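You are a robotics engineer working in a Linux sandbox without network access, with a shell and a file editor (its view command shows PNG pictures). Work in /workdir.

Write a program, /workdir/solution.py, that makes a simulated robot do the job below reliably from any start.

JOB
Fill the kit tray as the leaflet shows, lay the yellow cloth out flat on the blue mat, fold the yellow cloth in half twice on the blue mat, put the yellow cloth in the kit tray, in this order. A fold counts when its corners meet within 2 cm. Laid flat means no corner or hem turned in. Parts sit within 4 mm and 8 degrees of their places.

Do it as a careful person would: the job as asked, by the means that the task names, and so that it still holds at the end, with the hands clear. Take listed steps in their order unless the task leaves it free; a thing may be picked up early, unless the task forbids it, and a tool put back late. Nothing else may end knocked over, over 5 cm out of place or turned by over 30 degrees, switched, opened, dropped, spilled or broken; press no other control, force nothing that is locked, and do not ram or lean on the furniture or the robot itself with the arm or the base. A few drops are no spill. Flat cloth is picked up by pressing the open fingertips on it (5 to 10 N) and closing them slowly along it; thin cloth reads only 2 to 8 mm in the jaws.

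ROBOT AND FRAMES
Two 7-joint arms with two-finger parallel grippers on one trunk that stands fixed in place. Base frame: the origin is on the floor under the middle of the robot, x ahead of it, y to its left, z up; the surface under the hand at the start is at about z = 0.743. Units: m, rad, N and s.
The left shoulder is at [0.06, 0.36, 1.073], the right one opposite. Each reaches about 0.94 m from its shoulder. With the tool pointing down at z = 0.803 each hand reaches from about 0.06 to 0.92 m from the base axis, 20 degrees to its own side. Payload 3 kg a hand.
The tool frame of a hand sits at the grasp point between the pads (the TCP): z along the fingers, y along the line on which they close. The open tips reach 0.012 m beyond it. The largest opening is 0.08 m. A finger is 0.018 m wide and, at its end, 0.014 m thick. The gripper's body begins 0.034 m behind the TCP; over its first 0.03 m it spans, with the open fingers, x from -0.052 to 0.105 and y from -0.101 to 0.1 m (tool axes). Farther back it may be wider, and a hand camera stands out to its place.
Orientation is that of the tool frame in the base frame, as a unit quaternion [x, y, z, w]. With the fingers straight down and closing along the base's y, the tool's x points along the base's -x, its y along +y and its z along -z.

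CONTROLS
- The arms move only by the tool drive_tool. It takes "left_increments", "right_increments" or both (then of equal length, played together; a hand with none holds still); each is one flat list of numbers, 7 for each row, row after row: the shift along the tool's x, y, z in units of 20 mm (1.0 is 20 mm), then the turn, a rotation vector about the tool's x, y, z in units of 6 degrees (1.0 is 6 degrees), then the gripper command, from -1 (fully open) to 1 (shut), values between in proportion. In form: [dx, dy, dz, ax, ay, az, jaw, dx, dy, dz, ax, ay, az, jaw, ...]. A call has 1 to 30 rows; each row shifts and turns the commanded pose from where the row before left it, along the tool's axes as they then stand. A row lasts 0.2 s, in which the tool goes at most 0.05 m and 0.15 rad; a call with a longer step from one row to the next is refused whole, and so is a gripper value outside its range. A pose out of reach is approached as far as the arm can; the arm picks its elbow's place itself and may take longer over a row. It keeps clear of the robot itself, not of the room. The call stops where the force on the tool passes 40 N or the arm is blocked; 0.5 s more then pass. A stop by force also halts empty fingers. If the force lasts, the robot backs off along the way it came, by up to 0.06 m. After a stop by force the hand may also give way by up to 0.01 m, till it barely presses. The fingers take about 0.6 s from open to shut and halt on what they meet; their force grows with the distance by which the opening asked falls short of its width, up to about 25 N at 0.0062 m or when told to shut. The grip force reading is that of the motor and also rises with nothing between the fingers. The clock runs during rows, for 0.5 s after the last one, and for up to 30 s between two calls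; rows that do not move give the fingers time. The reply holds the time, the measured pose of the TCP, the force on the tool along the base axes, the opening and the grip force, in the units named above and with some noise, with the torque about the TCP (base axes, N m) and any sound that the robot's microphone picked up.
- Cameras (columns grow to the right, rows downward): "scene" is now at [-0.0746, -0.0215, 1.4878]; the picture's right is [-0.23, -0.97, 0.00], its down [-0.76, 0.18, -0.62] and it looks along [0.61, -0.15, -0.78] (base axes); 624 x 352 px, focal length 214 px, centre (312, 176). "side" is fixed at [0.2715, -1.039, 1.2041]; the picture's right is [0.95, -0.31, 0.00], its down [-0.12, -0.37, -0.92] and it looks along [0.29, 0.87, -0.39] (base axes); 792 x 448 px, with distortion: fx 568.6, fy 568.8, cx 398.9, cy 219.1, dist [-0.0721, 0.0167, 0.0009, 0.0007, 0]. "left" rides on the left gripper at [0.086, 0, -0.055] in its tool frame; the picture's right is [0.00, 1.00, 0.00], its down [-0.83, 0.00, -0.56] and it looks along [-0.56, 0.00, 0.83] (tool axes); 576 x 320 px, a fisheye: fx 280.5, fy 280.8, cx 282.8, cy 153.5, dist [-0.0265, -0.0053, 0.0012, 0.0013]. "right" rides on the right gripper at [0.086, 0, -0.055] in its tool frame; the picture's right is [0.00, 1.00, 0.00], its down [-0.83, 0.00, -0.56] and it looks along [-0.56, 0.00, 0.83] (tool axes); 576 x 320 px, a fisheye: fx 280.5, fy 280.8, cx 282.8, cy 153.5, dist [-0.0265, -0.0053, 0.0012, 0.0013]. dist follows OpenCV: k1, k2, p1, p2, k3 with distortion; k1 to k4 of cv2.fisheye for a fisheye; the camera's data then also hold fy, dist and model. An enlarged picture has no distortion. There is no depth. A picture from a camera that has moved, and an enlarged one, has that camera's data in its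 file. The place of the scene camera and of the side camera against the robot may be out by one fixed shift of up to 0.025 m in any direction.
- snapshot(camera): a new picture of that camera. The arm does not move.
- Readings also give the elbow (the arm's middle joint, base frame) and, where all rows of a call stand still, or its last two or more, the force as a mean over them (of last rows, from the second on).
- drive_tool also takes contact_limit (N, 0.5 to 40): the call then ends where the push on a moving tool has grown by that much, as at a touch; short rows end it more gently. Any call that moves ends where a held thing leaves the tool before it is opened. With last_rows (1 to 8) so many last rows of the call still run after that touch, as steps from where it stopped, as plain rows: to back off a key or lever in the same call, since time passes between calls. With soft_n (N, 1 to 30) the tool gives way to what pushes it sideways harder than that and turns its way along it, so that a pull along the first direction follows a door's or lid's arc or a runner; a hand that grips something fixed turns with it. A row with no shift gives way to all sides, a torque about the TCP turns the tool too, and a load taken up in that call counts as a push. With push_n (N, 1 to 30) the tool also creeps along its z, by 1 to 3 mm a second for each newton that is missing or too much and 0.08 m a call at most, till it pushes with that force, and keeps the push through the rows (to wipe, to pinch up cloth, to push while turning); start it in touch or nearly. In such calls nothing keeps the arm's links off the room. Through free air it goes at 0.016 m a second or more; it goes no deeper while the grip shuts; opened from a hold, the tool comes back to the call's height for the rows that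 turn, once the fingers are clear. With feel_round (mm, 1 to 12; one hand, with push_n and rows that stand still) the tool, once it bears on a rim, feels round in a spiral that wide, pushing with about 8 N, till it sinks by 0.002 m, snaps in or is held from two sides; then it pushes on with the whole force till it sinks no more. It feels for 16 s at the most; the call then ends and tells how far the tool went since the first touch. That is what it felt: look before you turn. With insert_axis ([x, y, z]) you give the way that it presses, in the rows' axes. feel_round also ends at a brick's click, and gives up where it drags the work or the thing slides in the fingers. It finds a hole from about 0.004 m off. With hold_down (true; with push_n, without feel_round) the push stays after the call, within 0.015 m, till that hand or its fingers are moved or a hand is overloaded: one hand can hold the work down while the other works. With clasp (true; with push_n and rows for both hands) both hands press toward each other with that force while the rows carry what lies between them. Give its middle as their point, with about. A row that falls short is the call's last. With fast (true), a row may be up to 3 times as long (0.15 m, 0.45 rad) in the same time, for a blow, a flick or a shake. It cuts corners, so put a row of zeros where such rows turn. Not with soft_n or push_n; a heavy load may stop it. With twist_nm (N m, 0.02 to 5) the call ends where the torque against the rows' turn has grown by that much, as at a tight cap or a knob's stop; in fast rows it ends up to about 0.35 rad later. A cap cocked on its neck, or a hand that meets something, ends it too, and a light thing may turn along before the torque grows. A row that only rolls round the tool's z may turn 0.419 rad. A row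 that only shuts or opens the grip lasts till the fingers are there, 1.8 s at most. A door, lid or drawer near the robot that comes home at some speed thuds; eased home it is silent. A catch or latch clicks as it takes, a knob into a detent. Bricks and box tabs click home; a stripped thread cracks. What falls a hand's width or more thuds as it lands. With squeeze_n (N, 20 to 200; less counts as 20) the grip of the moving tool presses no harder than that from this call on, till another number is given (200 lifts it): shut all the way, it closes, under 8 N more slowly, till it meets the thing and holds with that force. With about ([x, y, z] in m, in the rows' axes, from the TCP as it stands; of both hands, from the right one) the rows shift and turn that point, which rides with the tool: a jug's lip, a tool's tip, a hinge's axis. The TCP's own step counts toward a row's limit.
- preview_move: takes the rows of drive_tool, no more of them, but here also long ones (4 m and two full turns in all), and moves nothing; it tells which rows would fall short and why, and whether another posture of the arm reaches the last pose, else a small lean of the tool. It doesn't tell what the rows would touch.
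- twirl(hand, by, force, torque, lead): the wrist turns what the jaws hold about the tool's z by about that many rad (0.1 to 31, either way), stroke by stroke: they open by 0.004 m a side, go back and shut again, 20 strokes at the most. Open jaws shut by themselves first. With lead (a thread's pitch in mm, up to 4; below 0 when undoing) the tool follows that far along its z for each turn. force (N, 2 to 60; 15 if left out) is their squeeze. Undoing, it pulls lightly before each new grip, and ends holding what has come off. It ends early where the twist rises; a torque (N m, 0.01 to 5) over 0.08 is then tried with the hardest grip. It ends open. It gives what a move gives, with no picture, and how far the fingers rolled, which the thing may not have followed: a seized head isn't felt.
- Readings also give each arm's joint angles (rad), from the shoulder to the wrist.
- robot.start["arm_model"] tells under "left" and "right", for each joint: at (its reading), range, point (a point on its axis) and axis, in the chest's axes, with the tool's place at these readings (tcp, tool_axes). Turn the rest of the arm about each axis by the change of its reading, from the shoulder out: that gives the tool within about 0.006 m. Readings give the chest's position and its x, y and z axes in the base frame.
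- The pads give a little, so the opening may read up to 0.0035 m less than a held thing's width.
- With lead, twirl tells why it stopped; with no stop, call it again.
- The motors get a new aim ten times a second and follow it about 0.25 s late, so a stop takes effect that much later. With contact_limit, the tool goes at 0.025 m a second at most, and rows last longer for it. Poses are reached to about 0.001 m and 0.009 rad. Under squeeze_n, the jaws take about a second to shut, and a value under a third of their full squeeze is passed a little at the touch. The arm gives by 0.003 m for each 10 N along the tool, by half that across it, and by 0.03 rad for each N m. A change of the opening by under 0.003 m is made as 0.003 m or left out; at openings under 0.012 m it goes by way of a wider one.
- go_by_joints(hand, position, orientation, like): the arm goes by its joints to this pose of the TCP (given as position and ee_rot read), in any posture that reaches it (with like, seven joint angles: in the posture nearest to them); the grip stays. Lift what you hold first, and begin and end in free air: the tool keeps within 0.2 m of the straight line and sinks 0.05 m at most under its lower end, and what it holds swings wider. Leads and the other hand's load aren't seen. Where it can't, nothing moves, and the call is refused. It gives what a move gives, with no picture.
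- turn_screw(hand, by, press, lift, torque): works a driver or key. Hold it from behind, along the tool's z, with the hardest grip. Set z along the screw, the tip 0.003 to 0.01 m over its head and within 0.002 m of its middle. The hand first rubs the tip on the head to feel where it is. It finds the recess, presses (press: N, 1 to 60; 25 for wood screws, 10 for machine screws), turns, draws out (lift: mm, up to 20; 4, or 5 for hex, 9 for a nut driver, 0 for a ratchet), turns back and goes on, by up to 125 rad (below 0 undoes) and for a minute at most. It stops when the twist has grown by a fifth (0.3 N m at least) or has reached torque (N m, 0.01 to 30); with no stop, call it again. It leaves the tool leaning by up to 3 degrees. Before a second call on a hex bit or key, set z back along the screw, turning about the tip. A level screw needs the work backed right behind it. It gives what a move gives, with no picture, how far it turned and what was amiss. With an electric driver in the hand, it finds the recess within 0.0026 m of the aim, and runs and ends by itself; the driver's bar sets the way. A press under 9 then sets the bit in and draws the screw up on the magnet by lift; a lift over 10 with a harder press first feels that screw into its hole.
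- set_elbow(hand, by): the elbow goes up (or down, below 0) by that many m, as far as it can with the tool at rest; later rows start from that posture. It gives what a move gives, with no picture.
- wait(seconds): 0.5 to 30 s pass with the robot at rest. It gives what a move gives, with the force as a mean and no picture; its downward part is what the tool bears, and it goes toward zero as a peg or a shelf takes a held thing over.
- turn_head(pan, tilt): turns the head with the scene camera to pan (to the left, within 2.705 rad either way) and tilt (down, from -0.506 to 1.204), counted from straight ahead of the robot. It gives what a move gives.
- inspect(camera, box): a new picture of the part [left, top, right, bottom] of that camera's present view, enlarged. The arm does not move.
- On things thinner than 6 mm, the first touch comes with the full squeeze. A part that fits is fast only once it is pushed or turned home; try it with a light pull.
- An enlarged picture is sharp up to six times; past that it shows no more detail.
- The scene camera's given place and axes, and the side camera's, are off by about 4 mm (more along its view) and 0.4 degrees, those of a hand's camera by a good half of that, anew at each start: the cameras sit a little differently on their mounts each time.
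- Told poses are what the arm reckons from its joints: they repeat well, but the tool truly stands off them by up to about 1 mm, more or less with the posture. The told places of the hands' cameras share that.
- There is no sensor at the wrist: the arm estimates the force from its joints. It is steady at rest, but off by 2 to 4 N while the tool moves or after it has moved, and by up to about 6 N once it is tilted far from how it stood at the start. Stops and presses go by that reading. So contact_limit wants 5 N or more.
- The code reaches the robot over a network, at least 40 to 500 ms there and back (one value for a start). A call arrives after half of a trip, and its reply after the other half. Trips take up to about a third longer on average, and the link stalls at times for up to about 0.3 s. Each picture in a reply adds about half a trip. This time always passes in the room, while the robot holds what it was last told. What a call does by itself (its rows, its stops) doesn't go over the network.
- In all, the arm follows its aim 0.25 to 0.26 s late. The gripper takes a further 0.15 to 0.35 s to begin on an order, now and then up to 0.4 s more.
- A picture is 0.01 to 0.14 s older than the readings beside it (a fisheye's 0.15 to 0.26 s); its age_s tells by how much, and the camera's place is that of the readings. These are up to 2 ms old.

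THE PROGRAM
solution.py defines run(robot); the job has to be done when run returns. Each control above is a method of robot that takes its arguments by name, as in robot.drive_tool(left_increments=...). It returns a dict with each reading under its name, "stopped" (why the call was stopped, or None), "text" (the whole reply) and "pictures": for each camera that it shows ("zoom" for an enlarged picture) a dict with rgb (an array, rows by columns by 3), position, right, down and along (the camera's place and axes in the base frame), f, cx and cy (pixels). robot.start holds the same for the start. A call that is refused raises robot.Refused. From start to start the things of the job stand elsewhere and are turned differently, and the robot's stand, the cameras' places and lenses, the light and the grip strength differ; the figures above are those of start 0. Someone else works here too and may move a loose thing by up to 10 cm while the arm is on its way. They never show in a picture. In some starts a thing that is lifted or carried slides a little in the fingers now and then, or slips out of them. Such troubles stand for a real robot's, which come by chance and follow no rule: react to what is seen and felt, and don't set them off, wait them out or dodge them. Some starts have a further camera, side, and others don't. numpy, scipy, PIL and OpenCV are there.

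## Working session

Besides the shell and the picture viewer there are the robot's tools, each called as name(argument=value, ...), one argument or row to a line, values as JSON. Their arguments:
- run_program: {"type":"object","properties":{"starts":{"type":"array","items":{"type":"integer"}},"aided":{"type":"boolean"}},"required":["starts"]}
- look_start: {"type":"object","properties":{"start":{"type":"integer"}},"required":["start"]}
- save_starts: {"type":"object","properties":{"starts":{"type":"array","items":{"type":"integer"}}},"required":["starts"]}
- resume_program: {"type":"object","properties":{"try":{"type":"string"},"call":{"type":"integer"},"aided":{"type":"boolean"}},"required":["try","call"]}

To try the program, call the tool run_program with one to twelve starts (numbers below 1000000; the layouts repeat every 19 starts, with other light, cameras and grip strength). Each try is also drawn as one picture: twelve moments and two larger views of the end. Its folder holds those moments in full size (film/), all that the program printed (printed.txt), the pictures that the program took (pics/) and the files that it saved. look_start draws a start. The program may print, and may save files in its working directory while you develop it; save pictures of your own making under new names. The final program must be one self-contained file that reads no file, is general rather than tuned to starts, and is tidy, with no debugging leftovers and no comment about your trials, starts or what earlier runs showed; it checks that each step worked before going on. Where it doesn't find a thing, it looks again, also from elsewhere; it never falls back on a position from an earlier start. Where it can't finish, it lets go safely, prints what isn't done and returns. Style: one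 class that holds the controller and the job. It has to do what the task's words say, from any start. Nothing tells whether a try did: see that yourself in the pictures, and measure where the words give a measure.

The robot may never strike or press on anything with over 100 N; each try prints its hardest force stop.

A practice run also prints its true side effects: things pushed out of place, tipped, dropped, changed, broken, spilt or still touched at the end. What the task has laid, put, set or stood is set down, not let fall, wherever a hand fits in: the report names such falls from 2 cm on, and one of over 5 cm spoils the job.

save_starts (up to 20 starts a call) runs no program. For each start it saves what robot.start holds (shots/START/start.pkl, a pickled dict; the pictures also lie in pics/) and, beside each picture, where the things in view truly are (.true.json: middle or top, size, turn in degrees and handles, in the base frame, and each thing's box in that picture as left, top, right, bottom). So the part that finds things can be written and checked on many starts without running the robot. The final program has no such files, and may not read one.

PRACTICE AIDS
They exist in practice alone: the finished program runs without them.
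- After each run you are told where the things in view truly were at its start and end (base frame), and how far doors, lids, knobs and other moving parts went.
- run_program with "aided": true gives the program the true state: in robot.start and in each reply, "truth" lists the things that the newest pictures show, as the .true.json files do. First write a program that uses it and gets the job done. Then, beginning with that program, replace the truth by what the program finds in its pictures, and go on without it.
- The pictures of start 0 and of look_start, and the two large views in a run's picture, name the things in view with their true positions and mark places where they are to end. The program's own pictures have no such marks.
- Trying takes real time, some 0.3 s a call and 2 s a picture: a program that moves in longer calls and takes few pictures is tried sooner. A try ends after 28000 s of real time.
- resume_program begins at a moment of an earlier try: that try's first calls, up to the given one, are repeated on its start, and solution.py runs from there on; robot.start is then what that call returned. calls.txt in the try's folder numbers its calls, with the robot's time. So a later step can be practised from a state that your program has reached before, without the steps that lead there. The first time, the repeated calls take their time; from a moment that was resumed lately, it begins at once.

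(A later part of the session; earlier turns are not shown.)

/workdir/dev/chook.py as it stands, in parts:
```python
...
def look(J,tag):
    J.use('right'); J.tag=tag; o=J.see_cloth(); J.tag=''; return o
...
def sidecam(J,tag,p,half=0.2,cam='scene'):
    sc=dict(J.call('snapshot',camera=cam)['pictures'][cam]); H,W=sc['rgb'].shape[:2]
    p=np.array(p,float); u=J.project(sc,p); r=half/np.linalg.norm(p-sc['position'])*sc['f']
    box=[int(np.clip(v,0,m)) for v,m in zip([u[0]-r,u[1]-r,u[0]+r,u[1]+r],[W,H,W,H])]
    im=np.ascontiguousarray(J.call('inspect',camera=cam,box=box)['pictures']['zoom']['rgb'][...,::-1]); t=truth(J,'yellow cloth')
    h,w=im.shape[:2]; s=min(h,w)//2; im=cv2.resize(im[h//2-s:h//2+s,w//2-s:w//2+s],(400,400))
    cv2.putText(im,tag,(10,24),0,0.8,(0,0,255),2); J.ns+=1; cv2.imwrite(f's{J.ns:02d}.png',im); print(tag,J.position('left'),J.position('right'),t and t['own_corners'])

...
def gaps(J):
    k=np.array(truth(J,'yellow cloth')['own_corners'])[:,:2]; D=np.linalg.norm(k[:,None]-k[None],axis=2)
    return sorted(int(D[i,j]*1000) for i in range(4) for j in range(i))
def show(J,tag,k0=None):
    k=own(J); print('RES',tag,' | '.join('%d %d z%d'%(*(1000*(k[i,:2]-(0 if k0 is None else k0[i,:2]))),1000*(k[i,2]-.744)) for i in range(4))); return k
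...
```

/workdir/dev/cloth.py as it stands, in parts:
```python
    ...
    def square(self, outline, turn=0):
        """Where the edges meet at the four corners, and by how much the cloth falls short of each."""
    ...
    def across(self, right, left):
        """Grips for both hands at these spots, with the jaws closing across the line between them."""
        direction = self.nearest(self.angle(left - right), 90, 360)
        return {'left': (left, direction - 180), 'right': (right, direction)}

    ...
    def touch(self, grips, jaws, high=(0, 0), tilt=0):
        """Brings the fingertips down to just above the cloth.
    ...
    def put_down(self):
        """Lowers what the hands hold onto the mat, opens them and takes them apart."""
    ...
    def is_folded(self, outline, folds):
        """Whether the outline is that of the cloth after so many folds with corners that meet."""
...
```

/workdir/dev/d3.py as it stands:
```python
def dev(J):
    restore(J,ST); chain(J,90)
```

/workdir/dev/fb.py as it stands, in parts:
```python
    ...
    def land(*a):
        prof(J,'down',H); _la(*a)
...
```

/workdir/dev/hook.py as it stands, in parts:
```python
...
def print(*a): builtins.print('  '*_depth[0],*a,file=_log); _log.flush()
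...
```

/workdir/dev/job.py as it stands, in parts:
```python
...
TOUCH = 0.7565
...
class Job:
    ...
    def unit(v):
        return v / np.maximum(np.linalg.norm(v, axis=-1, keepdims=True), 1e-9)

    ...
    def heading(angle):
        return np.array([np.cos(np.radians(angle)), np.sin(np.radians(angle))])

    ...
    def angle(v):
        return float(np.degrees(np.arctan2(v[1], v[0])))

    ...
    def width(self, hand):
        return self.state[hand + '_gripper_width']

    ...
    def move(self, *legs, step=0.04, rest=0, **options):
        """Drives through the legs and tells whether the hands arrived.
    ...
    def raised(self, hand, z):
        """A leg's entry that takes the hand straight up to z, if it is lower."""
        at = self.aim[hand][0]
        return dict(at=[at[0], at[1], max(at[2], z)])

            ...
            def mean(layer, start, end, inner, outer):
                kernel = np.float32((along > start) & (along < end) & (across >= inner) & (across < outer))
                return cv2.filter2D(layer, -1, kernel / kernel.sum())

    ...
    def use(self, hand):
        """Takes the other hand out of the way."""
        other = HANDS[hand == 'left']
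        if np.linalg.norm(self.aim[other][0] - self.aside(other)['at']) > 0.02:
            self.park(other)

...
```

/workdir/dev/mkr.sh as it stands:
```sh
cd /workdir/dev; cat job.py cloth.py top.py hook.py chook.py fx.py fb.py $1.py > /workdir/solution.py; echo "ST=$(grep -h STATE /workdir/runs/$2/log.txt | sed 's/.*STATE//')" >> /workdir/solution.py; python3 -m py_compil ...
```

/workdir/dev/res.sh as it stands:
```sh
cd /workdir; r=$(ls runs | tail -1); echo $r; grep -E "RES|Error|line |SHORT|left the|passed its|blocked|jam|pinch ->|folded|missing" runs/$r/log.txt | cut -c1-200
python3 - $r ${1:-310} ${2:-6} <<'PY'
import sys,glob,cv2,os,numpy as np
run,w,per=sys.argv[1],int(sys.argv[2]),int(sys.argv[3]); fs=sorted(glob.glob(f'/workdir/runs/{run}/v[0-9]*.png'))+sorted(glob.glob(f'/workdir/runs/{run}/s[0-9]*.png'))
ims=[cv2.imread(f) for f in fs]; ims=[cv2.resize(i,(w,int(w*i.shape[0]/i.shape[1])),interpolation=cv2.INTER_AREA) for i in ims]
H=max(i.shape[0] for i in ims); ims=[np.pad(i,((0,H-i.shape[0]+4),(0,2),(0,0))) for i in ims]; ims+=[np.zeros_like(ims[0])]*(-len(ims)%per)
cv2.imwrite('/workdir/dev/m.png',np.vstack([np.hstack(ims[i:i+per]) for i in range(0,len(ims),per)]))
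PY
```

```bash
cd /workdir; cat dev/fb.py; cat dev/sheet.py dev/zoomv.py dev/unf.py dev/tiles.py
```

```text
def fbite(J,tilt,force=9,H=('right',),steps=(0.026,0.014,0.0),B=None):
    def bite(grips,inward,layers):
        jaws=BITE+0.016; J.touch({h:(s-inward*jaws/2,y) for h,(s,y) in grips.items()},jaws,inward,tilt)
        J.move({**{h:{} for h in grips},'rows':6},push_n=force); prof(J,'touch',H)
        for w in steps:
            J.move({**{h:dict(at=[*s-inward*w/2,J.aim[h][0][2]],jaws=w) for h,(s,_) in grips.items()},'rows':4},rest=5 if w else 8,push_n=force); prof(J,f'w{w}',H)
        print('RES',[J.width(h) for h in grips]); return True
    _la=J.land
    def land(*a):
        prof(J,'down',H); _la(*a)
    J.bite,J.land=bite,land
def f2(J,o,inset):
    nr,fr,fl,nl=J.square(o)[0]; al=J.unit(fr-nr); fw=J.unit(nl+fl-nr-fr)
    J.fold_over({'right':(nr+inset*al+BITE*fw,J.angle(al))},{'right':nl+inset*J.unit(fl-nl)-HEM*fw},2)
def spin1(J,o,turn,to):
    c=J.square(o)[0].mean(0); P=J.square(o)[0]; a=J.angle(P[3]+P[2]-P[0]-P[1])
    J.use('right'); y0=J.nearest(a-90,EASY_YAW['right']-turn/2)
    J.touch({'right':(c,y0)},0.08); z=J.aim['right'][0][2]
    J.move({'right':{},'rows':5},{'right':dict(at=[*to,z],yaw=y0+turn),'rows':20},push_n=7)
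    J.move({'right':J.raised('right',0.84)},step=0.03)
def cpic(J,p,tag,yaw=0):
    pic=J.close_look('right',[*p,0.748],yaw,J.steepest('right',p,0.64,0.8),jaws=0.08); t=truth(J,'yellow cloth'); J.nc=getattr(J,'nc',0)+1
    pickle.dump(dict(truth=t,tag=tag,p=p,pic={**pic,'rgb':np.uint8(np.clip(pic['rgb'],0,255))}),open(f'c{J.nc:02d}.pkl','wb'))
    g=J.grid(p,0.05,0.00025); im=np.ascontiguousarray(np.uint8(np.clip(J.plan(pic,g,0.748),0,255))[::-1,::-1,::-1])
    cv2.putText(im,tag,(5,25),0,0.8,(255,255,255),2); J.ns+=1; cv2.imwrite(f's{J.ns:02d}.png',im)
def f2two(J,o,inset=0.021,apart=0.112):
    nr,fr,fl,nl=J.square(o)[0]; al=J.unit(fl-fr); al2=J.unit(nl-nr); back=J.unit(nr+nl-fr-fl)
    r=fr+inset*al+BITE*back; t=nr+inset*al2-HEM*back
    J.fold_over(J.across(r,r+apart*al),{'right':t,'left':t+apart*al2},2)
def stowA(J,o,frac,inset=0.018,jaws=0.065):
    along, left = J.heading(J.tray_turn), J.heading(J.tray_turn + 90); place = J.tray + CLOTH_PLACE * along
    ends = J.square(o)[0][[0, 1]]; outward = J.angle(ends[1] - ends[0]) - 90
    spot = ends[0]+frac*(ends[1]-ends[0]) - inset * J.heading(outward); off=(frac-0.5)*0.15
    legs = [{'right': dict(at=[*place + y * left+off*along, z], yaw=J.tray_turn)} for y, z in OVER_RIM]
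    J.use('right'); J.pinch({'right': (spot, outward + 90)}, jaws); show(J,'pinched'); prof(J,'pinch',('right',),(143,120,423,310))
    J.move({'right': J.raised('right', OVER_RIM[0][1])}, legs[0], step=0.02, rest=2); show(J,'hang'); sidecam(J,'hang',J.position('right')-[0,0,0.06],0.14)
    J.move(*legs[1:], step=0.02); show(J,'down'); sidecam(J,'down',J.position('right')+[0,0.05,0],0.14)
    J.release('right', jaws=0.03); show(J,'free'); J.tag='tray'; o=J.see_cloth('right',place-J.mat); print('RES',gaps(J),J.ncall); return o
def spreadp(J,o,ins=0.02,by=0.016,force=5,li=0.017):
    nr,fr,fl,nl=J.square(o)[0]; al=J.unit(nl-nr); inw=J.heading(J.angle(al)-90)
    l=nl-li*al+ins*inw; r=l-0.112*al
    J.touch(J.across(r,l),0.0); z=J.aim['left'][0][2]
    J.move({'left':{},'right':{},'rows':6},{'right':dict(at=[*r-by*al,z]),'rows':8},push_n=force); show(J,'pressed')
    J.move({h:J.raised(h,0.83) for h in HANDS},step=0.02); show(J,'free'); print('RES',gaps(J),J.ncall); J.put_down()
def stowS(J,o,side=(1,2),inset=0.018,jaws=0.065,pics=True):
    along, left = J.heading(J.tray_turn), J.heading(J.tray_turn + 90); place = J.tray + CLOTH_PLACE * along
    ends = J.square(o)[0][list(side)]; outward = J.angle(ends[1] - ends[0]) - 90
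    spot = ends.mean(0) - inset * J.heading(outward)
    yaw=J.nearest(outward+90,90,360)
    legs = [{'right': dict(at=[*place + y * left, z], yaw=J.tray_turn)} for y, z in OVER_RIM]
    J.use('right'); J.pinch({'right': (spot, yaw)}, jaws); show(J,'pinched')
    J.move({'right': J.raised('right', OVER_RIM[0][1])}, legs[0], step=0.02, rest=2); show(J,'hang'); sidecam(J,'hang',J.position('right')-[0,0,0.06],0.14)
    J.move(*legs[1:], step=0.02); show(J,'down'); sidecam(J,'down',J.position('right')+[0,0.05,0],0.14)
    J.release('right', jaws=0.03); show(J,'free'); J.tag='tray'; o=J.see_cloth('right',place-J.mat); print('RES',gaps(J),J.ncall); return o
def stowB(J,o,frac=0.35,B=0.04,tilt=2.5,force=10):
    along, left = J.heading(J.tray_turn), J.heading(J.tray_turn + 90); place = J.tray + CLOTH_PLACE * along
    ends = J.square(o)[0][[0, 1]]; inward = J.heading(J.angle(ends[1] - ends[0]) + 90)
    spot = ends[0]+frac*(ends[1]-ends[0]) + B * inward; off=(frac-0.5)*0.15; yaw=J.angle(inward)-90
    J.use('right'); jaws=B+0.014; J.touch({'right':(spot-inward*jaws/2,yaw)},jaws,inward,tilt)
    J.move({'right':{},'rows':6},push_n=force); prof(J,'touch',('right',))
    J.move({'right':dict(at=[*spot,J.aim['right'][0][2]],jaws=0.0),'rows':6},rest=10,push_n=force); print('RES w',J.width('right')); show(J,'bitten'); prof(J,'bite',('right',),(143,120,423,310))
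    legs = [{'right': dict(at=[*place + (y+0.02) * left+off*along, z-0.003], yaw=J.tray_turn,roll=0)} for y, z in OVER_RIM]
    J.move({'right': J.raised('right', OVER_RIM[0][1])}, legs[0], step=0.02, rest=2); show(J,'hang'); sidecam(J,'hang',J.position('right')-[0,0,0.06],0.14)
    J.move(*legs[1:], step=0.02); show(J,'down'); sidecam(J,'down',J.position('right')+[0,0.05,0],0.14)
    at=J.aim['right'][0]; J.move({'right':dict(at=at-[*0.02*left,0],jaws=0.05),'rows':4},rest=2); J.move({'right':J.raised('right',0.85)},step=0.02)
    show(J,'free'); J.tag='tray'; o=J.see_cloth('right',place-J.mat); print('RES',gaps(J),J.ncall); return o
def carry(J,spot_off,yaw,back=0.02,jaws=0.05,turn_open=None):
    along, left = J.heading(J.tray_turn), J.heading(J.tray_turn + 90); place = J.tray + CLOTH_PLACE * along
    legs = [{'right': dict(at=[*place + (y+back) * left+spot_off*along, z-0.003], yaw=yaw,roll=0)} for y, z in OVER_RIM]
    J.move({'right': J.raised('right', OVER_RIM[0][1])}, legs[0], step=0.02, rest=2); show(J,'hang'); sidecam(J,'hang',J.position('right')-[0,0,0.06],0.14)
    J.move(*legs[1:], step=0.02); show(J,'down')
    at=J.aim['right'][0]; J.move({'right':dict(at=at-[*back*left,0],jaws=jaws),'rows':4},rest=2); J.move({'right':J.raised('right',0.85)},step=0.02)
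    show(J,'free'); J.tag='tray'; o=J.see_cloth('right',place-J.mat); print('RES',gaps(J),J.ncall); return o
def bite4(J,o,side,frac,B=0.04,D=0.004,force=10,wish=50):
    ends = J.square(o)[0][list(side)]; inward = J.heading(J.angle(ends[1] - ends[0]) + 90)
    spot = ends[0]+frac*(ends[1]-ends[0]) + B * inward; yaw=J.nearest(J.angle(inward)-90,wish); sg=J.heading(yaw+90)@inward
    tl=lambda w:np.degrees(np.arcsin(D/(max(w,0.012)+0.014)))
    J.use('right'); jaws=B+0.012; J.touch({'right':(spot-inward*jaws/2,yaw)},jaws,inward,tl(jaws))
    J.move({'right':{},'rows':6},push_n=force); z=J.aim['right'][0][2]
    J.move(*[{'right':dict(at=[*spot-inward*w/2,z],jaws=w,roll=sg*tl(w)),'rows':2} for w in np.linspace(jaws,0,6)[1:]],rest=8,push_n=force)
    print('RES w',J.width('right')); show(J,'bitten'); prof(J,'bite',('right',),(143,120,423,310)); return yaw,J.angle(inward)
def pinch4(J,o,side,frac,inset,jaws,force):
    ends = J.square(o)[0][list(side)]; inward = J.heading(J.angle(ends[1] - ends[0]) + 90)
    spot = ends[0]+frac*(ends[1]-ends[0]) + inset * inward; yaw=J.nearest(J.angle(inward),90)
    J.use('right'); J.touch({'right':(spot,yaw)},jaws)
    J.move({'right':{},'rows':6},{'right':dict(jaws=0.0),'rows':8},rest=8,push_n=force)
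    print('RES w',J.width('right')); show(J,'bitten'); prof(J,'bite',('right',),(143,120,423,310)); return yaw,J.angle(inward)
def drag(J,path,back=0.02,jaws=0.05,cams=(1,2)):
    along, left = J.heading(J.tray_turn), J.heading(J.tray_turn + 90); place = J.tray + CLOTH_PLACE * along
    legs = [{'right': dict(at=[*place + y * left, z], yaw=J.tray_turn,roll=0)} for y, z in path]
    at=J.aim['right'][0]; legs.insert(0,{'right':dict(at=at+[*-0.012*left,0.02])})
    for i,l in enumerate(legs):
        J.move(l,step=0.015)
        if i in cams: sidecam(J,f'leg{i}',J.position('right')+[0,0.05,-0.03],0.14)
    show(J,'down')
    at=J.aim['right'][0]; J.move({'right':dict(at=at-[*back*left,0],jaws=jaws),'rows':4},rest=2); J.move({'right':J.raised('right',0.85)},step=0.02)
    show(J,'free'); J.tag='tray'; o=J.see_cloth('right',place-J.mat); print('RES',gaps(J),J.ncall); return o
def stowP(J,o,u,v,turn,jaws=0.08,force=10,rows=8,lift=0.85,lead=(0,0)):
    """u from near edge, v from right edge"""
    nr,fr,fl,nl=J.square(o)[0]; ex=J.unit(fr+fl-nr-nl); ey=J.unit(nl+fl-nr-fr); spot=nr+u*ex+v*ey; yaw=J.angle(ex)+turn; c=(nr+fr+fl+nl)/4
    J.use('right'); J.touch({'right':(spot,yaw)},jaws)
    J.move({'right':{},'rows':6},{'right':dict(jaws=0.0),'rows':rows},rest=10,push_n=force)
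    print('RES w',J.width('right')); show(J,'bitten'); prof(J,'bite',('right',),(143,120,423,310))
    place = J.tray + CLOTH_PLACE * J.heading(J.tray_turn) + spot-c
    J.move({'right':J.raised('right',lift)},step=0.01); print('RES w',J.width('right')); show(J,'hang'); sidecam(J,'hang',J.position('right')-[0,0,0.04],0.14)
    J.move({'right':dict(at=[*place-lead,lift])},step=0.025); J.move({'right':dict(at=[*place,TOUCH+0.005])},step=0.01); show(J,'down'); sidecam(J,'down',J.position('right'),0.14)
    J.move({'right':{},'rows':5},{'right':dict(jaws=jaws),'rows':8},rest=5,push_n=5); J.move({'right':J.raised('right',0.85)},step=0.02)
    show(J,'free'); J.tag='tray'; o=J.see_cloth('right',place-J.mat); print('RES',gaps(J),J.ncall); return o
def sbite(J,order,force=9,tilt=1.5,B=0.036,extra=0.016):
    def bite(grips,inward,layers):
        jaws=B+extra; spots={h:s+(B-BITE)*inward for h,(s,y) in grips.items()}
        J.touch({h:(spots[h]-inward*jaws/2,y) for h,(s,y) in grips.items()},jaws,inward,tilt)
        R=lambda t:rel(J,own(J)[J.F[0]],J.F[2]+J.F[3],J.F[1],'   '+t)
        J.move({**{h:{} for h in grips},'rows':6},push_n=force); R('pressed')
        for H in order:
            J.move({**{h:dict(at=[*spots[h],J.aim[h][0][2]],jaws=0.0) for h in H},'rows':6},rest=14,push_n=force); R('bit'+H[0]+str([J.width(h) for h in H]))
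        prof(J,'bit',HANDS); return True
    J.bite=bite
def f2v(J,o,inset,lat=0.0,apart=0.112):
    nr,fr,fl,nl=J.square(o)[0]; al=J.unit(fl-fr); al2=J.unit(nl-nr); back=J.unit(nr+nl-fr-fl)
    r=fr+inset*al+BITE*back; t=nr+(inset-lat)*al2-HEM*back
    if apart: J.fold_over(J.across(r,r+apart*al),{'right':t,'left':t+apart*al2},2)
    else:
        THICKNESS[2]={'right':0.005}; J.fold_over({'right':(r,J.angle(al))},{'right':t},2)
def f2lr(J,o,inset=0.05,B=0.046,H=0.036,tall=0.47,yaws=(0,0,0,0,0,0,0),force=12,way=-1,cams=(2,4)):
    nr,fr,fl,nl=J.square(o)[0]
    if way>0: nr,fr,fl,nl=nl,fl,fr,nr
    al=J.unit(fl-nl); fw=J.unit(nr+fr-nl-fl); g=nl+inset*al+B*fw; t=nr+inset*J.unit(fr-nr)-H*fw; y=J.angle(al)
    k=np.array(truth(J,'yellow cloth')['own_corners']); oo=np.argsort(k[:,:2]@fw); oo=[*sorted(oo[:2],key=lambda i:k[i,2]),*sorted(oo[2:],key=lambda i:k[i,2])]
    rel(J,k[oo],[g,g,t,t],fw,'before'); jaws=B+0.01; J.use('right')
    J.touch({'right':(g-fw*jaws/2,y)},jaws,fw,1.0)
    J.move({'right':{},'rows':6},{'right':dict(at=[*g,J.aim['right'][0][2]],jaws=0.0),'rows':6},rest=10,push_n=force); rel(J,own(J)[oo],[g,g,t,t],fw,'bit %.4f'%J.width('right'))
    L=np.linalg.norm(t-g)
    for i,(a,dy) in enumerate(zip((30,60,90,120,145,165,180),yaws)):
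        s=(1-np.cos(np.radians(a)))/2; J.move({'right':dict(at=[*g+s*(t-g),TOUCH+0.008+tall*L*np.sin(np.radians(a))],roll=0,yaw=y+dy)},step=0.02)
        if i in cams: sidecam(J,f'a{a}',[*(g+t)/2+[0.02,0],0.78],0.17)
    rel(J,own(J)[oo],[t]*4,fw,'down'); sidecam(J,'down',[*(g+t)/2+[0.02,0],0.78],0.17)
    J.land(fw,{'right':0.005}); rel(J,own(J)[oo],[t]*4,fw,'free'); o=look(J,'f2'); print('RES',J.is_folded(o,2),gaps(J),J.ncall); return o
def ubite(J,force=9,tilt=1.2,extra=0.012,mode=1):
    def bite(grips,inward,layers):
        jaws=BITE+extra; H=list(grips)
        J.touch({h:(s-inward*jaws/2,y) for h,(s,y) in grips.items()},jaws,inward,tilt)
        R=lambda t:rel(J,own(J)[J.F[0]],J.F[2]+J.F[3],J.F[1],'   '+t+str([J.width(h) for h in H]))
        J.move({**{h:{} for h in H},'rows':5},{**{h:dict(at=[*grips[h][0],J.aim[h][0][2]],jaws=0.0) for h in H},'rows':6},rest=7,push_n=force); R('bit')
        for i in range(4):
            K=[h for h in H if J.width(h)>0.0045]
            if not K: break
            if mode==1:
                J.move({h:dict(at=[*grips[h][0],TOUCH+0.002+0.001*i]) for h in K}); R('unloaded')
                J.move({h:dict(jaws=J.width(h)+0.004) for h in K}); J.move({h:dict(jaws=0.0) for h in K}); R('again')
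            else:
                J.move({h:dict(at=[*grips[h][0],TOUCH+0.002]) for h in K},{h:dict(yaw=grips[h][1]+20) for h in K},{h:dict(yaw=grips[h][1]-20) for h in K},{h:dict(yaw=grips[h][1]) for h in K}); R('wiggled')
        prof(J,'bit',H); return True
    J.bite=bite
def dbg(J,tag):
    show(J,tag+' %.4f'%J.width('right'))
    if tag=='lifted':
        pic=J.picture('right',(143,60,423,320)); J.nc=getattr(J,'nc',0)+1
        pickle.dump(dict(truth=truth(J,'yellow cloth'),tag=tag,p=J.position('right'),yaw=J.aim['right'][1][0],pic={**pic,'rgb':np.uint8(np.clip(pic['rgb'],0,255))}),open(f'c{J.nc:02d}.pkl','wb'))
        im=cv2.resize(np.uint8(np.clip(pic['rgb'],0,255))[...,::-1],(400,400)); J.ns+=1; cv2.imwrite(f's{J.ns:02d}.png',im)
Job.debug=dbg
def chain(J,rot):
    o=look(J,'0')
    while rot:
        t=np.clip(rot,-90,90); rot-=t; c=J.square(o)[0].mean(0); J.slide(c,0,t,c); o=look(J,'rot')
    t=truth(J,'yellow cloth'); print('RES flat',J.is_flat(o),spread(t))
    J.first_fold(o); J.put_down(); o=look(J,'f1'); print('RES f1',J.is_folded(o,1),gaps(J)[:2],J.ncall)
    P=J.square(o)[0]; a=J.angle(P[3]+P[2]-P[0]-P[1]); J.slide(P.mean(0),a-90,180-a,J.mat+[-0.01,0]); o=look(J,'spun')
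    J.second_fold(o); J.put_down(); o=look(J,'f2'); print('RES f2',J.is_folded(o,2),gaps(J),J.ncall); cpic(J,J.square(o)[0][0],'f2'); show(J,'packet')
    J.stow(o); J.tag='tray'; o=J.see_cloth('right',J.tray-[0.04,0]-J.mat); show(J,'end'); print('RES tray',gaps(J),J.ncall); cpic(J,J.square(o)[0][0],'tray')
import sys,glob,cv2,numpy as np,re
run=sys.argv[1]; w=int(sys.argv[2]); sel=sys.argv[3] if len(sys.argv)>3 else ':'; per=int(sys.argv[4]) if len(sys.argv)>4 else 1
only=sys.argv[5].split(',') if len(sys.argv)>5 else None
rows=[]
for d in sorted(glob.glob(f'/workdir/runs/{run}_start*'),key=lambda d:int(d.split('start')[-1])):
    if only and d.split('start')[-1] not in only: continue
    fs=sorted(glob.glob(d+'/v*.png'))
    fs=eval(f'fs[{sel}]') if ':' in sel else [fs[int(i)] for i in sel.split(',') if -len(fs)<=int(i)<len(fs)]
    ims=[cv2.resize(cv2.imread(f),(w,w),interpolation=cv2.INTER_AREA) for f in fs] or [np.zeros((w,w,3),np.uint8)]
    cv2.putText(ims[0],d.split('start')[-1],(3,w-6),0,0.6,(255,0,255),2); rows.append(np.hstack(ims))
W=max(r.shape[1] for r in rows); rows=[np.pad(r,((0,2),(0,W-r.shape[1]+4),(0,0))) for r in rows]
rows+=[np.zeros_like(rows[0])]*(-len(rows)%per)
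cv2.imwrite('/workdir/dev/m.png',np.vstack([np.hstack(rows[i:i+per]) for i in range(0,len(rows),per)]))
import sys,pickle,cv2,numpy as np
sys.path.insert(0,'/workdir/dev'); from job import Job
# usage: zoomv.py cell_mm half per_row run_start:view ...
cell=float(sys.argv[1])/1000; half=float(sys.argv[2]); per=int(sys.argv[3]); ims=[]
J=Job.__new__(Job)
for a in sys.argv[4:]:
    r,v=a.split(':'); d=pickle.load(open(f'/workdir/runs/{r}/o{int(v):02d}.pkl','rb')); o=d['outline']; c=(o.max(0)+o.min(0))/2
    pic=dict(d['pic']); pic['rgb']=np.float32(pic['rgb']); g=J.grid(c,half,cell); im=np.ascontiguousarray(np.uint8(np.clip(J.plan(pic,g,0.747),0,255))[::-1,::-1,::-1])
    for i,k in enumerate(d['truth']['own_corners']):
        u=J.project(pic,k); D=np.linalg.norm(J.project(pic,np.dstack([g,np.full(g.shape[:2],0.747)]))-u,axis=-1)[::-1,::-1]; y,x=np.unravel_index(D.argmin(),D.shape)
        cv2.circle(im,(int(x),int(y)),3,(0,0,255),1); cv2.putText(im,f'{i}:{int((k[2]-.744)*1000)}',(int(x)+5,int(y)),0,0.45,(0,0,255),1)
    cv2.putText(im,a,(3,16),0,0.55,(255,255,255),1); ims.append(im)
ims+=[np.zeros_like(ims[0])]*(-len(ims)%per)
cv2.imwrite('/workdir/dev/m.png',np.vstack([np.hstack(ims[i:i+per]) for i in range(0,len(ims),per)]))
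print(d['pic']['rgb'].shape,d['pic']['f'])
import sys,glob,cv2,numpy as np,re
run=sys.argv[1]; w=int(sys.argv[2]); per=int(sys.argv[3]); groups=[]
for d in sorted(glob.glob(f'/workdir/runs/{run}_start*'),key=lambda d:int(d.split('start')[-1])):
    v=None; cur=None; inun=False
    for l in open(d+'/log.txt'):
        m=re.search(r'VIEW (\d+)',l)
        if m: v=int(m.group(1))
        if 'unfold arr' in l: inun=True; cur=None
        if inun and 'apart' in l and cur is None: cur=[v]; groups.append((d,cur))
        if inun and ' unfold ->' in l:
            inun=False
            if cur: cur+=[v,v+1]
rows=[]
for d,g in groups:
    ims=[cv2.resize(cv2.imread(f),(w,w),interpolation=cv2.INTER_AREA) for v in g for f in glob.glob(f'{d}/v{v:02d}.png')]
    ims+=[np.zeros((w,w,3),np.uint8)]*(3-len(ims)); cv2.putText(ims[0],d.split('start')[-1],(3,w-6),0,0.6,(255,0,255),2); rows.append(np.pad(np.hstack(ims),((0,3),(0,8),(0,0))))
sel=eval(f'rows[{sys.argv[4]}]') if len(sys.argv)>4 else rows; print(len(rows)); rows=sel
rows+=[np.zeros_like(rows[0])]*(-len(rows)%per)
cv2.imwrite('/workdir/dev/m.png',np.vstack([np.hstack(rows[i:i+per]) for i in range(0,len(rows),per)]))
import sys,glob,cv2,numpy as np
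run,w,per=sys.argv[1],int(sys.argv[2]),int(sys.argv[3]); fs=sorted(glob.glob(f'/workdir/runs/{run}*/s[0-9]*.png'))
if len(sys.argv)>4: fs=eval(f'fs[{sys.argv[4]}]')
ims=[cv2.imread(f) for f in fs]; ims=[cv2.resize(i,(w,int(w*i.shape[0]/i.shape[1])),interpolation=cv2.INTER_AREA) for i in ims]
H=max(i.shape[0] for i in ims); ims=[np.pad(i,((0,H-i.shape[0]+4),(0,2),(0,0))) for i in ims]; ims+=[np.zeros_like(ims[0])]*(-len(ims)%per)
cv2.imwrite('/workdir/dev/m.png',np.vstack([np.hstack(ims[i:i+per]) for i in range(0,len(ims),per)]))
```

```bash
cd /workdir; printf 'def dev(J):\n    restore(J,ST); chain(J,0)\n' > dev/d3.py; sh dev/mkr.sh d3 048_start32; python3 dev/unf.py 048 200 3 0:24; cp dev/m.png dev/m1.png
```

```text
40
```

resume_program(
  try="048_start32",
  call=199,
  aided=true,
)

```text
start 32: the program ran to its end; ended at 567 s after 59 calls; force stops 0; side effects: none; picture: runs/073_start32/film.png
truly, at the start (base frame, m): green service fuse middle [0.515, 0.286, 0.765], turned -145.0 degrees; red service fuse middle [0.492, 0.34, 0.765], turned 35.0 degrees; blue service fuse middle [0.385, 0.276, 0.765], turned 121.0 degrees; yellow service fuse middle [0.453, 0.168, 0.765], turned 53.0 degrees; purple tape roll middle [0.441, 0.429, 0.749], turned -129.0 degrees; yellow cloth middle [0.649, 0.293, 0.757], its own corners [[0.666, 0.39, 0.741], [0.646, 0.3, 0.741], [0.603, 0.157, 0.741], [0.578, 0.321, 0.742]], 26% lying open; blue mat top [0.56, -0.07, 0.743], turned -90.0 degrees; kit tray top [0.49, -0.415, 0.744], turned -90.0 degrees; service kit leaflet middle [0.933, -0.275, 0.873], turned -84.0 degrees; kit tray middle [0.53, -0.415, 0.76], turned -90.0 degrees
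truly, at the end (base frame, m): green service fuse middle [0.639, -0.328, 0.769], turned -118.0 degrees; red service fuse middle [0.639, -0.361, 0.769], turned 64.0 degrees; blue service fuse middle [0.64, -0.396, 0.769], turned 129.0 degrees; yellow service fuse middle [0.639, -0.429, 0.769], turned 70.0 degrees; purple tape roll middle [0.639, -0.486, 0.771], turned -102.0 degrees; yellow cloth middle [0.492, -0.441, 0.756], its own corners [[0.472, -0.524, 0.744], [0.415, -0.476, 0.747], [0.45, -0.48, 0.757], [0.424, -0.478, 0.755]], 25% lying open; blue mat top [0.56, -0.07, 0.743], turned -90.0 degrees; kit tray top [0.49, -0.415, 0.744], turned -90.0 degrees; kit tray middle [0.53, -0.415, 0.76], turned -90.0 degrees
```

```bash
cd /workdir; sh dev/res.sh 300 5
```

```text
073_start32
 missing [ 5. -2.  6.  5.] sides [292. 280. 292. 295.] [291. 278. 284. 287.]
 RES flat True [288, 292, 281, 292, 406, 409]
 RES F1 before -39 21 z7 | -36 -18 z0 | 39 19 z0 | 39 -19 z0
 jam [0.0022, 0.0065]
 pinch -> True [0.0022, 0.0019]
 RES    bitten 0 -3 z24 | -2 -18 z3 | 28 24 z0 | 38 -14 z0
 RES    down 0 -4 z28 | 1 -16 z5 | 30 24 z0 | 40 -14 z0
 RES    free 51 -13 z0 | 27 -15 z12 | 33 25 z0 | 40 -14 z0
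 folded 1 0.1459 0.2963 0.93 [12. -3.  2.  5.] [143. 282. 148. 296.]
 RES f1 True [13, 42] 17
 RES F2 before -39 15 z0 | -3 31 z0 | 30 13 z0 | 31 0 z12
 jam [0.0024, 0.0079]
 pinch -> True [0.0024, 0.0024]
 RES    bitten 0 11 z0 | -7 35 z7 | 23 14 z0 | 24 1 z12
 RES    down 0 11 z6 | 9 33 z15 | 37 13 z0 | 37 4 z10
 RES    free 27 7 z14 | 25 32 z6 | 37 14 z0 | 39 6 z4
 folded 2 0.148 0.1636 0.888 [12. -2.  4.  4.] [153. 134. 141. 164.]
 RES f2 True [8, 12, 12, 21, 24, 29] 38
 RES packet 398 -140 z0 | 396 -132 z4 | 411 -157 z6 | 408 -133 z14
 RES lifted 0.0041 388 -143 z0 | 398 -104 z27 | 426 -111 z25 | 403 -103 z42
 RES hang 0.0041 473 -464 z1 | 493 -439 z136 | 520 -447 z132 | 499 -438 z151
 RES down 0.0041 460 -505 z1 | 419 -438 z12 | 448 -446 z10 | 425 -437 z27
 RES end 472 -524 z0 | 415 -476 z3 | 450 -480 z13 | 424 -478 z11
 RES tray [9, 26, 35, 49, 66, 74] 57
```

View /workdir/dev/m.png

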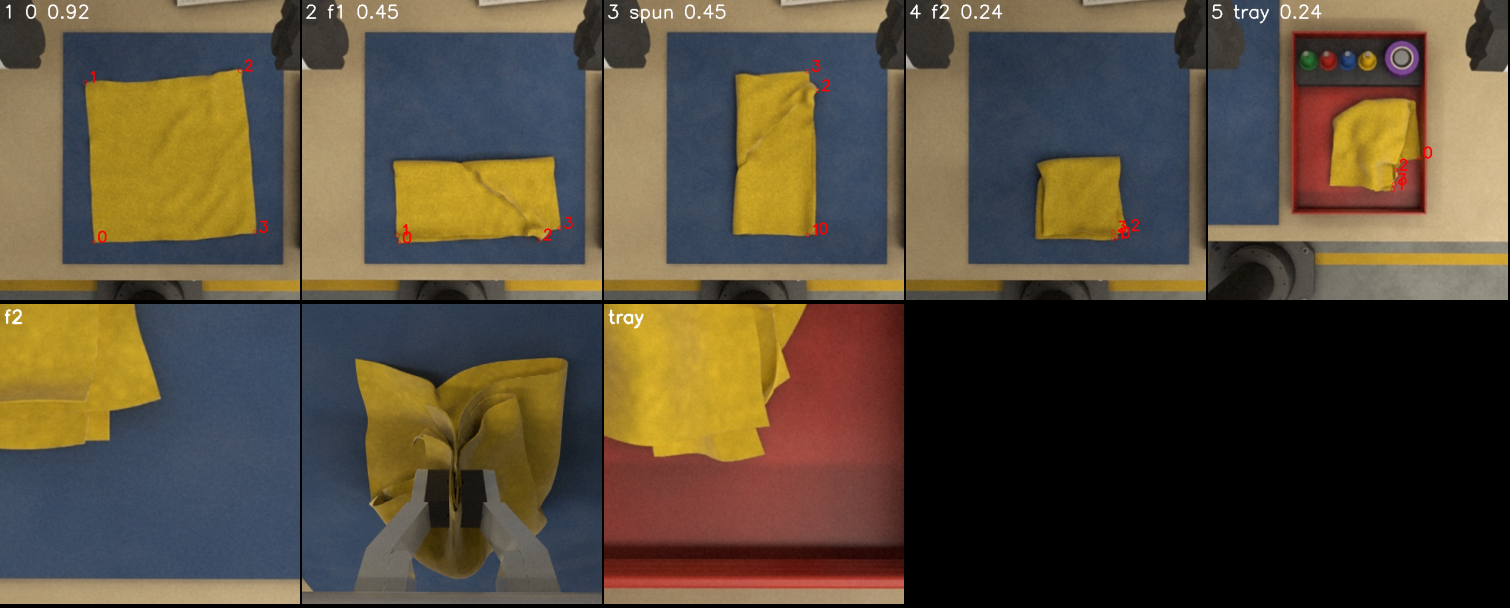

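View /workdir/dev/m1.png

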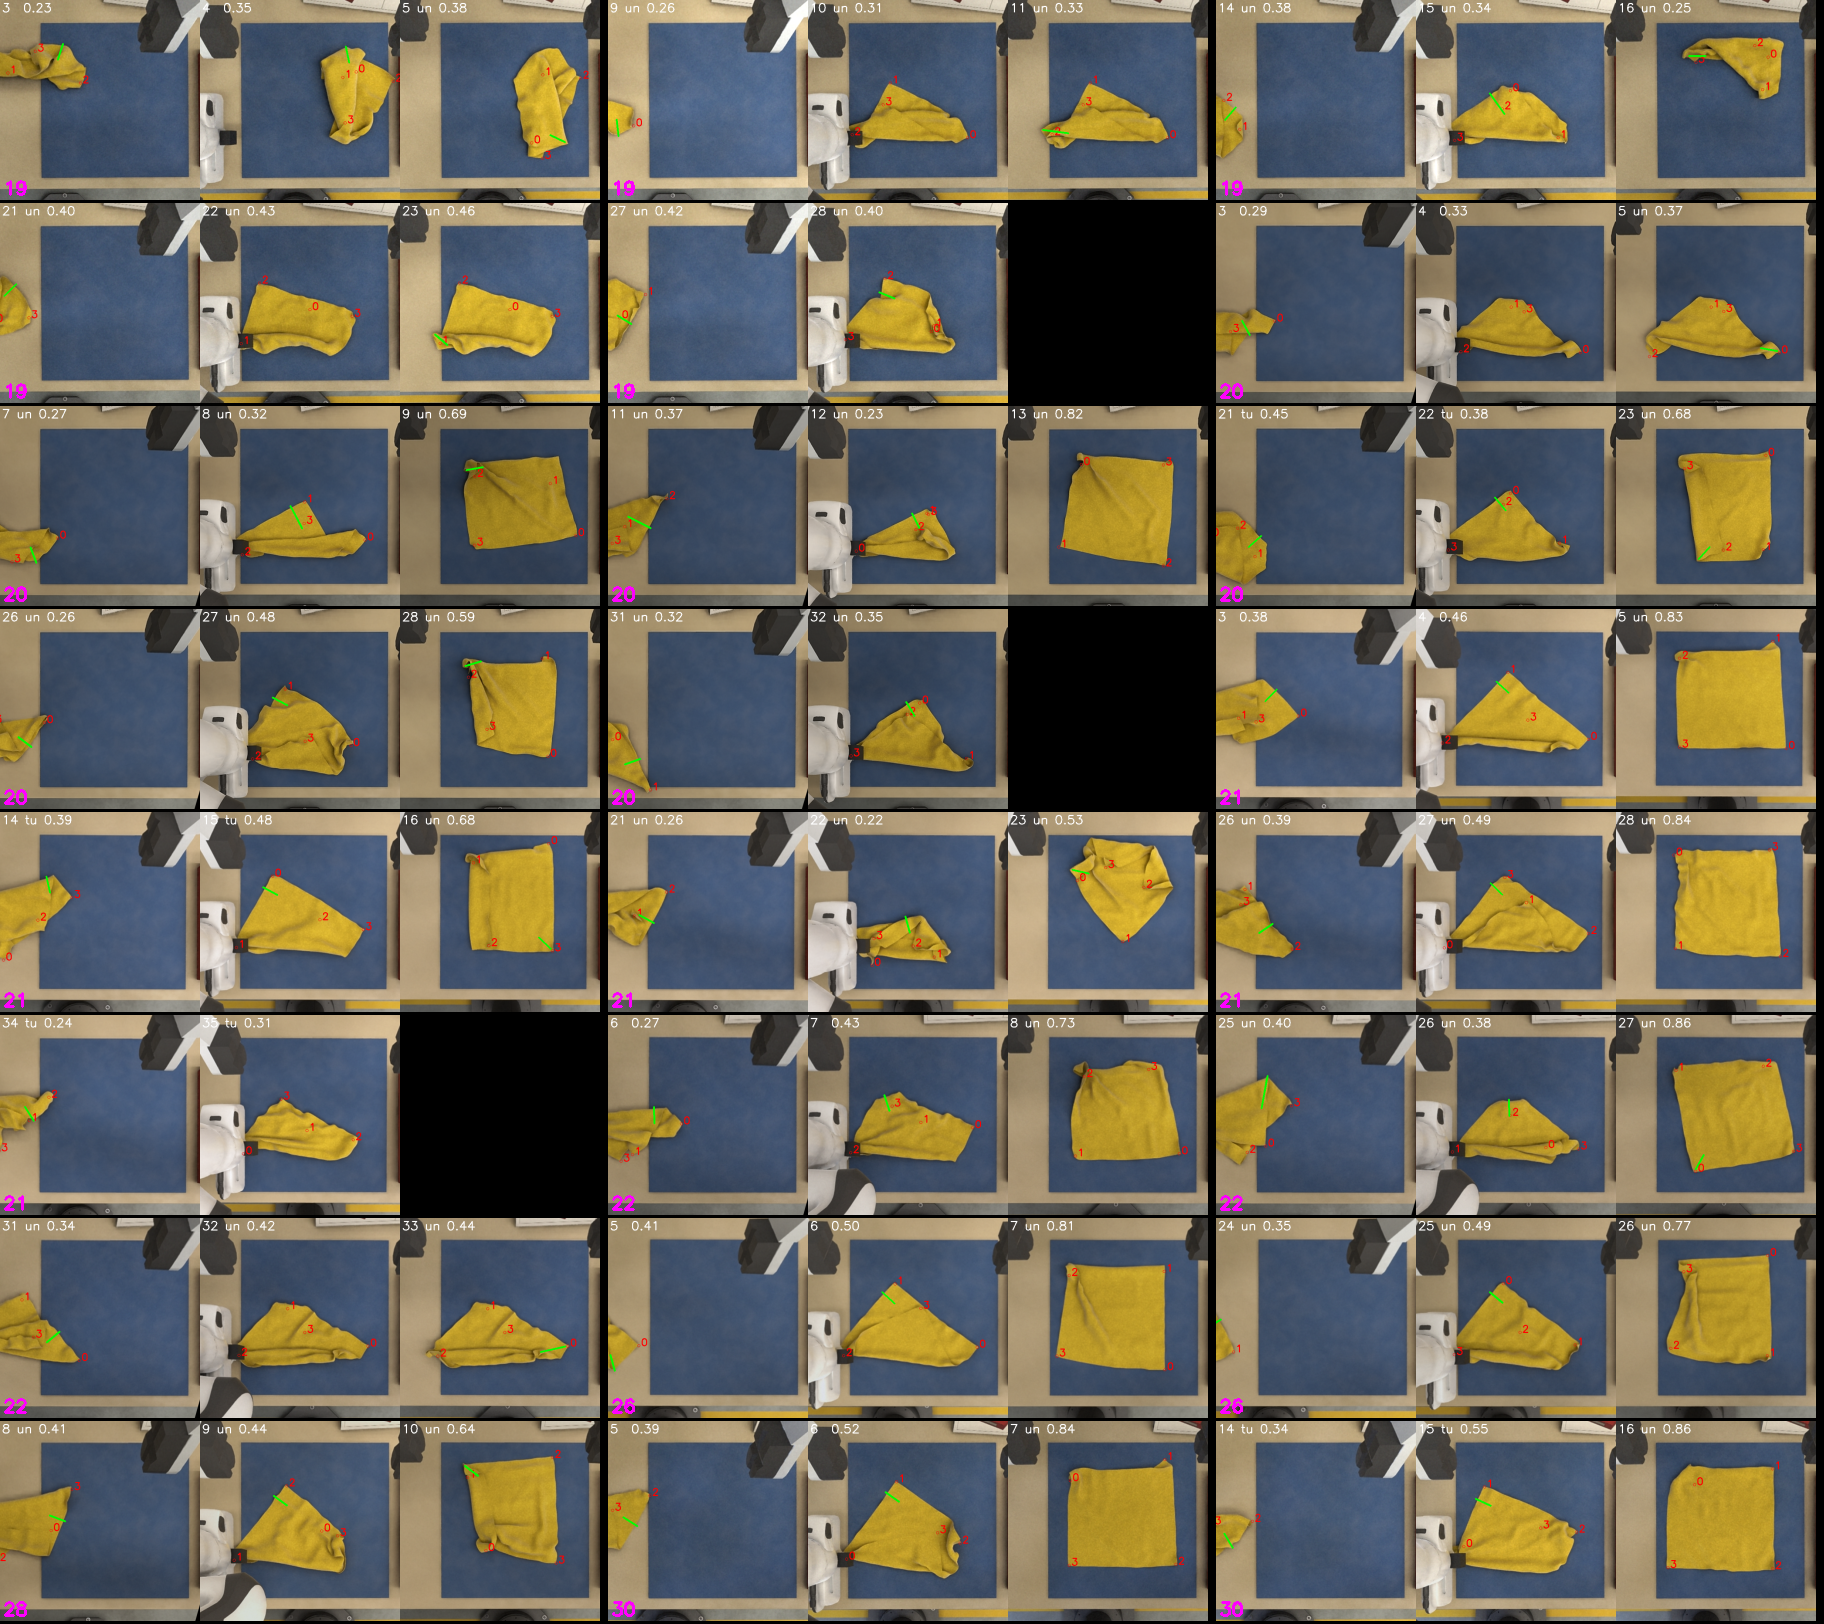

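```bash
cd /workdir; cat >> dev/fb.py <<'EOF'
DRAG=((0,1.05),(0.45,0.88),(0.85,0.55),(1.1,0.22),(1.25,0.05),(1.3,0))
def hangfold(J,grips,forward,end,jaws,force,thick,path=DRAG,cams=(0,2),L=0.15,tag='F'):
    H=list(grips); mid=np.mean([s for s,_ in grips.values()],0); L=L-jaws/2+0.005
    J.touch(grips,jaws); J.move({**{h:{} for h in H},'rows':5},{**{h:dict(jaws=0.0) for h in H},'rows':6},rest=7,push_n=force)
    print('RES w',[J.width(h) for h in H]); show(J,tag+' pinched')
    J.move({h:J.raised(h,TOUCH+path[0][1]*L) for h in H},step=0.025); show(J,'up'); sidecam(J,'up',[*mid,0.81],0.2)
    for i,(a,r) in enumerate(path):
        J.move({h:dict(at=[*s+end-mid+(a-path[-1][0])*L*forward,TOUCH+0.003+thick+r*L]) for h,(s,_) in grips.items()},step=0.03)
        if i==2: sidecam(J,'mid',[*end,0.79],0.2)
    show(J,'down'); J.land(forward,{h:thick for h in H}); J.put_down(); show(J,'free')
def c1(J,o,jaws=0.05,inset=0.045,way=1):
    nr,fr,fl,nl=J.square(o)[0]; r,l=(nr+fr)/2,(nl+fl)/2; al=J.unit(l-r); fw=way*J.heading(J.angle(al)-90)
    hangfold(J,J.across(r+inset*al,l-inset*al),fw,J.mat+fw*0.05,jaws,9,0.0024)
    o=look(J,'f1'); print('RES f1',J.is_folded(o,1),gaps(J)[:2],J.ncall); return o
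def c2(J,o,jaws=0.08,frac=0.5,force=12,way=1):
    nr,fr,fl,nl=J.square(o)[0]; n,f=(nr+nl)/2,(fr+fl)/2; fw=way*J.unit(nl+fl-nr-fr); s=n+frac*(f-n); J.use('right')
    hangfold(J,{'right':(s,J.angle(way*fw)-90)},fw,s+fw*0.05,jaws,force,0.005)
    o=look(J,'f2'); print('RES f2',J.is_folded(o,2),gaps(J),J.ncall); return o
EOF
printf 'def dev(J):\n    restore(J,ST); o=look(J,"0"); show(J,"flat"); o=c1(J,o); o=c2(J,o,frac=0.4); cpic(J,J.square(o)[0][0],"f2")\n' > dev/d3.py; sh dev/mkr.sh d3 048_start32
```

```text
(no output)
```

resume_program(
  try="048_start32",
  call=199,
  aided=true,
)

```text
start 32: the program ran to its end; ended at 503 s after 51 calls; force stops 0; side effects: none; picture: runs/074_start32/film.png
truly, at the start (base frame, m): green service fuse middle [0.515, 0.286, 0.765], turned -145.0 degrees; red service fuse middle [0.492, 0.34, 0.765], turned 35.0 degrees; blue service fuse middle [0.385, 0.276, 0.765], turned 121.0 degrees; yellow service fuse middle [0.453, 0.168, 0.765], turned 53.0 degrees; purple tape roll middle [0.441, 0.429, 0.749], turned -129.0 degrees; yellow cloth middle [0.649, 0.293, 0.757], its own corners [[0.666, 0.39, 0.741], [0.646, 0.3, 0.741], [0.603, 0.157, 0.741], [0.578, 0.321, 0.742]], 26% lying open; blue mat top [0.56, -0.07, 0.743], turned -90.0 degrees; kit tray top [0.49, -0.415, 0.744], turned -90.0 degrees; service kit leaflet middle [0.933, -0.275, 0.873], turned -84.0 degrees; kit tray middle [0.53, -0.415, 0.76], turned -90.0 degrees
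truly, at the end (base frame, m): green service fuse middle [0.639, -0.328, 0.769], turned -118.0 degrees; red service fuse middle [0.639, -0.361, 0.769], turned 64.0 degrees; blue service fuse middle [0.64, -0.396, 0.769], turned 129.0 degrees; yellow service fuse middle [0.639, -0.429, 0.769], turned 70.0 degrees; purple tape roll middle [0.639, -0.486, 0.771], turned -102.0 degrees; yellow cloth middle [0.55, -0.072, 0.752], its own corners [[0.515, -0.069, 0.745], [0.482, -0.14, 0.744], [0.49, -0.147, 0.744], [0.483, -0.136, 0.75]], 26% lying open; blue mat top [0.56, -0.07, 0.743], turned -90.0 degrees; kit tray top [0.49, -0.415, 0.744], turned -90.0 degrees; kit tray middle [0.53, -0.415, 0.76], turned -90.0 degrees; service kit leaflet middle [0.933, -0.275, 0.873], turned -84.0 degrees
```

```bash
cd /workdir; sh dev/res.sh 380 4
```

```text
074_start32
 RES flat 390 72 z0 | 678 88 z0 | 699 -192 z7 | 408 -219 z0
 RES w [0.0019, 0.0019]
 RES F pinched 412 73 z0 | 666 81 z0 | 660 -210 z5 | 431 -218 z0
 RES up 536 76 z0 | 557 63 z1 | 579 -208 z22 | 556 -204 z1
 RES down 466 66 z0 | 470 52 z0 | 539 -235 z0 | 491 -223 z0
 RES free 469 54 z0 | 470 49 z0 | 541 -235 z0 | 525 -229 z3
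 folded 1 0.1509 0.2961 0.957 [5. 8. 0. 5.] [146. 292. 141. 296.]
 RES f1 True [5, 17] 27
 RES w [0.0046]
 RES F pinched 473 12 z1 | 472 22 z0 | 513 -200 z0 | 501 -188 z4
 RES up 464 -98 z30 | 472 -97 z8 | 482 -103 z3 | 478 -106 z15
 RES down 515 -70 z0 | 482 -139 z0 | 490 -145 z0 | 490 -143 z3
 RES free 515 -69 z1 | 482 -140 z0 | 490 -147 z0 | 483 -136 z6
 folded 2 0.149 0.159 0.916 [ 4. 19.  5.  8.] [149. 155. 146. 151.]
 RES f2 True [4, 10, 13, 74, 78, 81] 49
```

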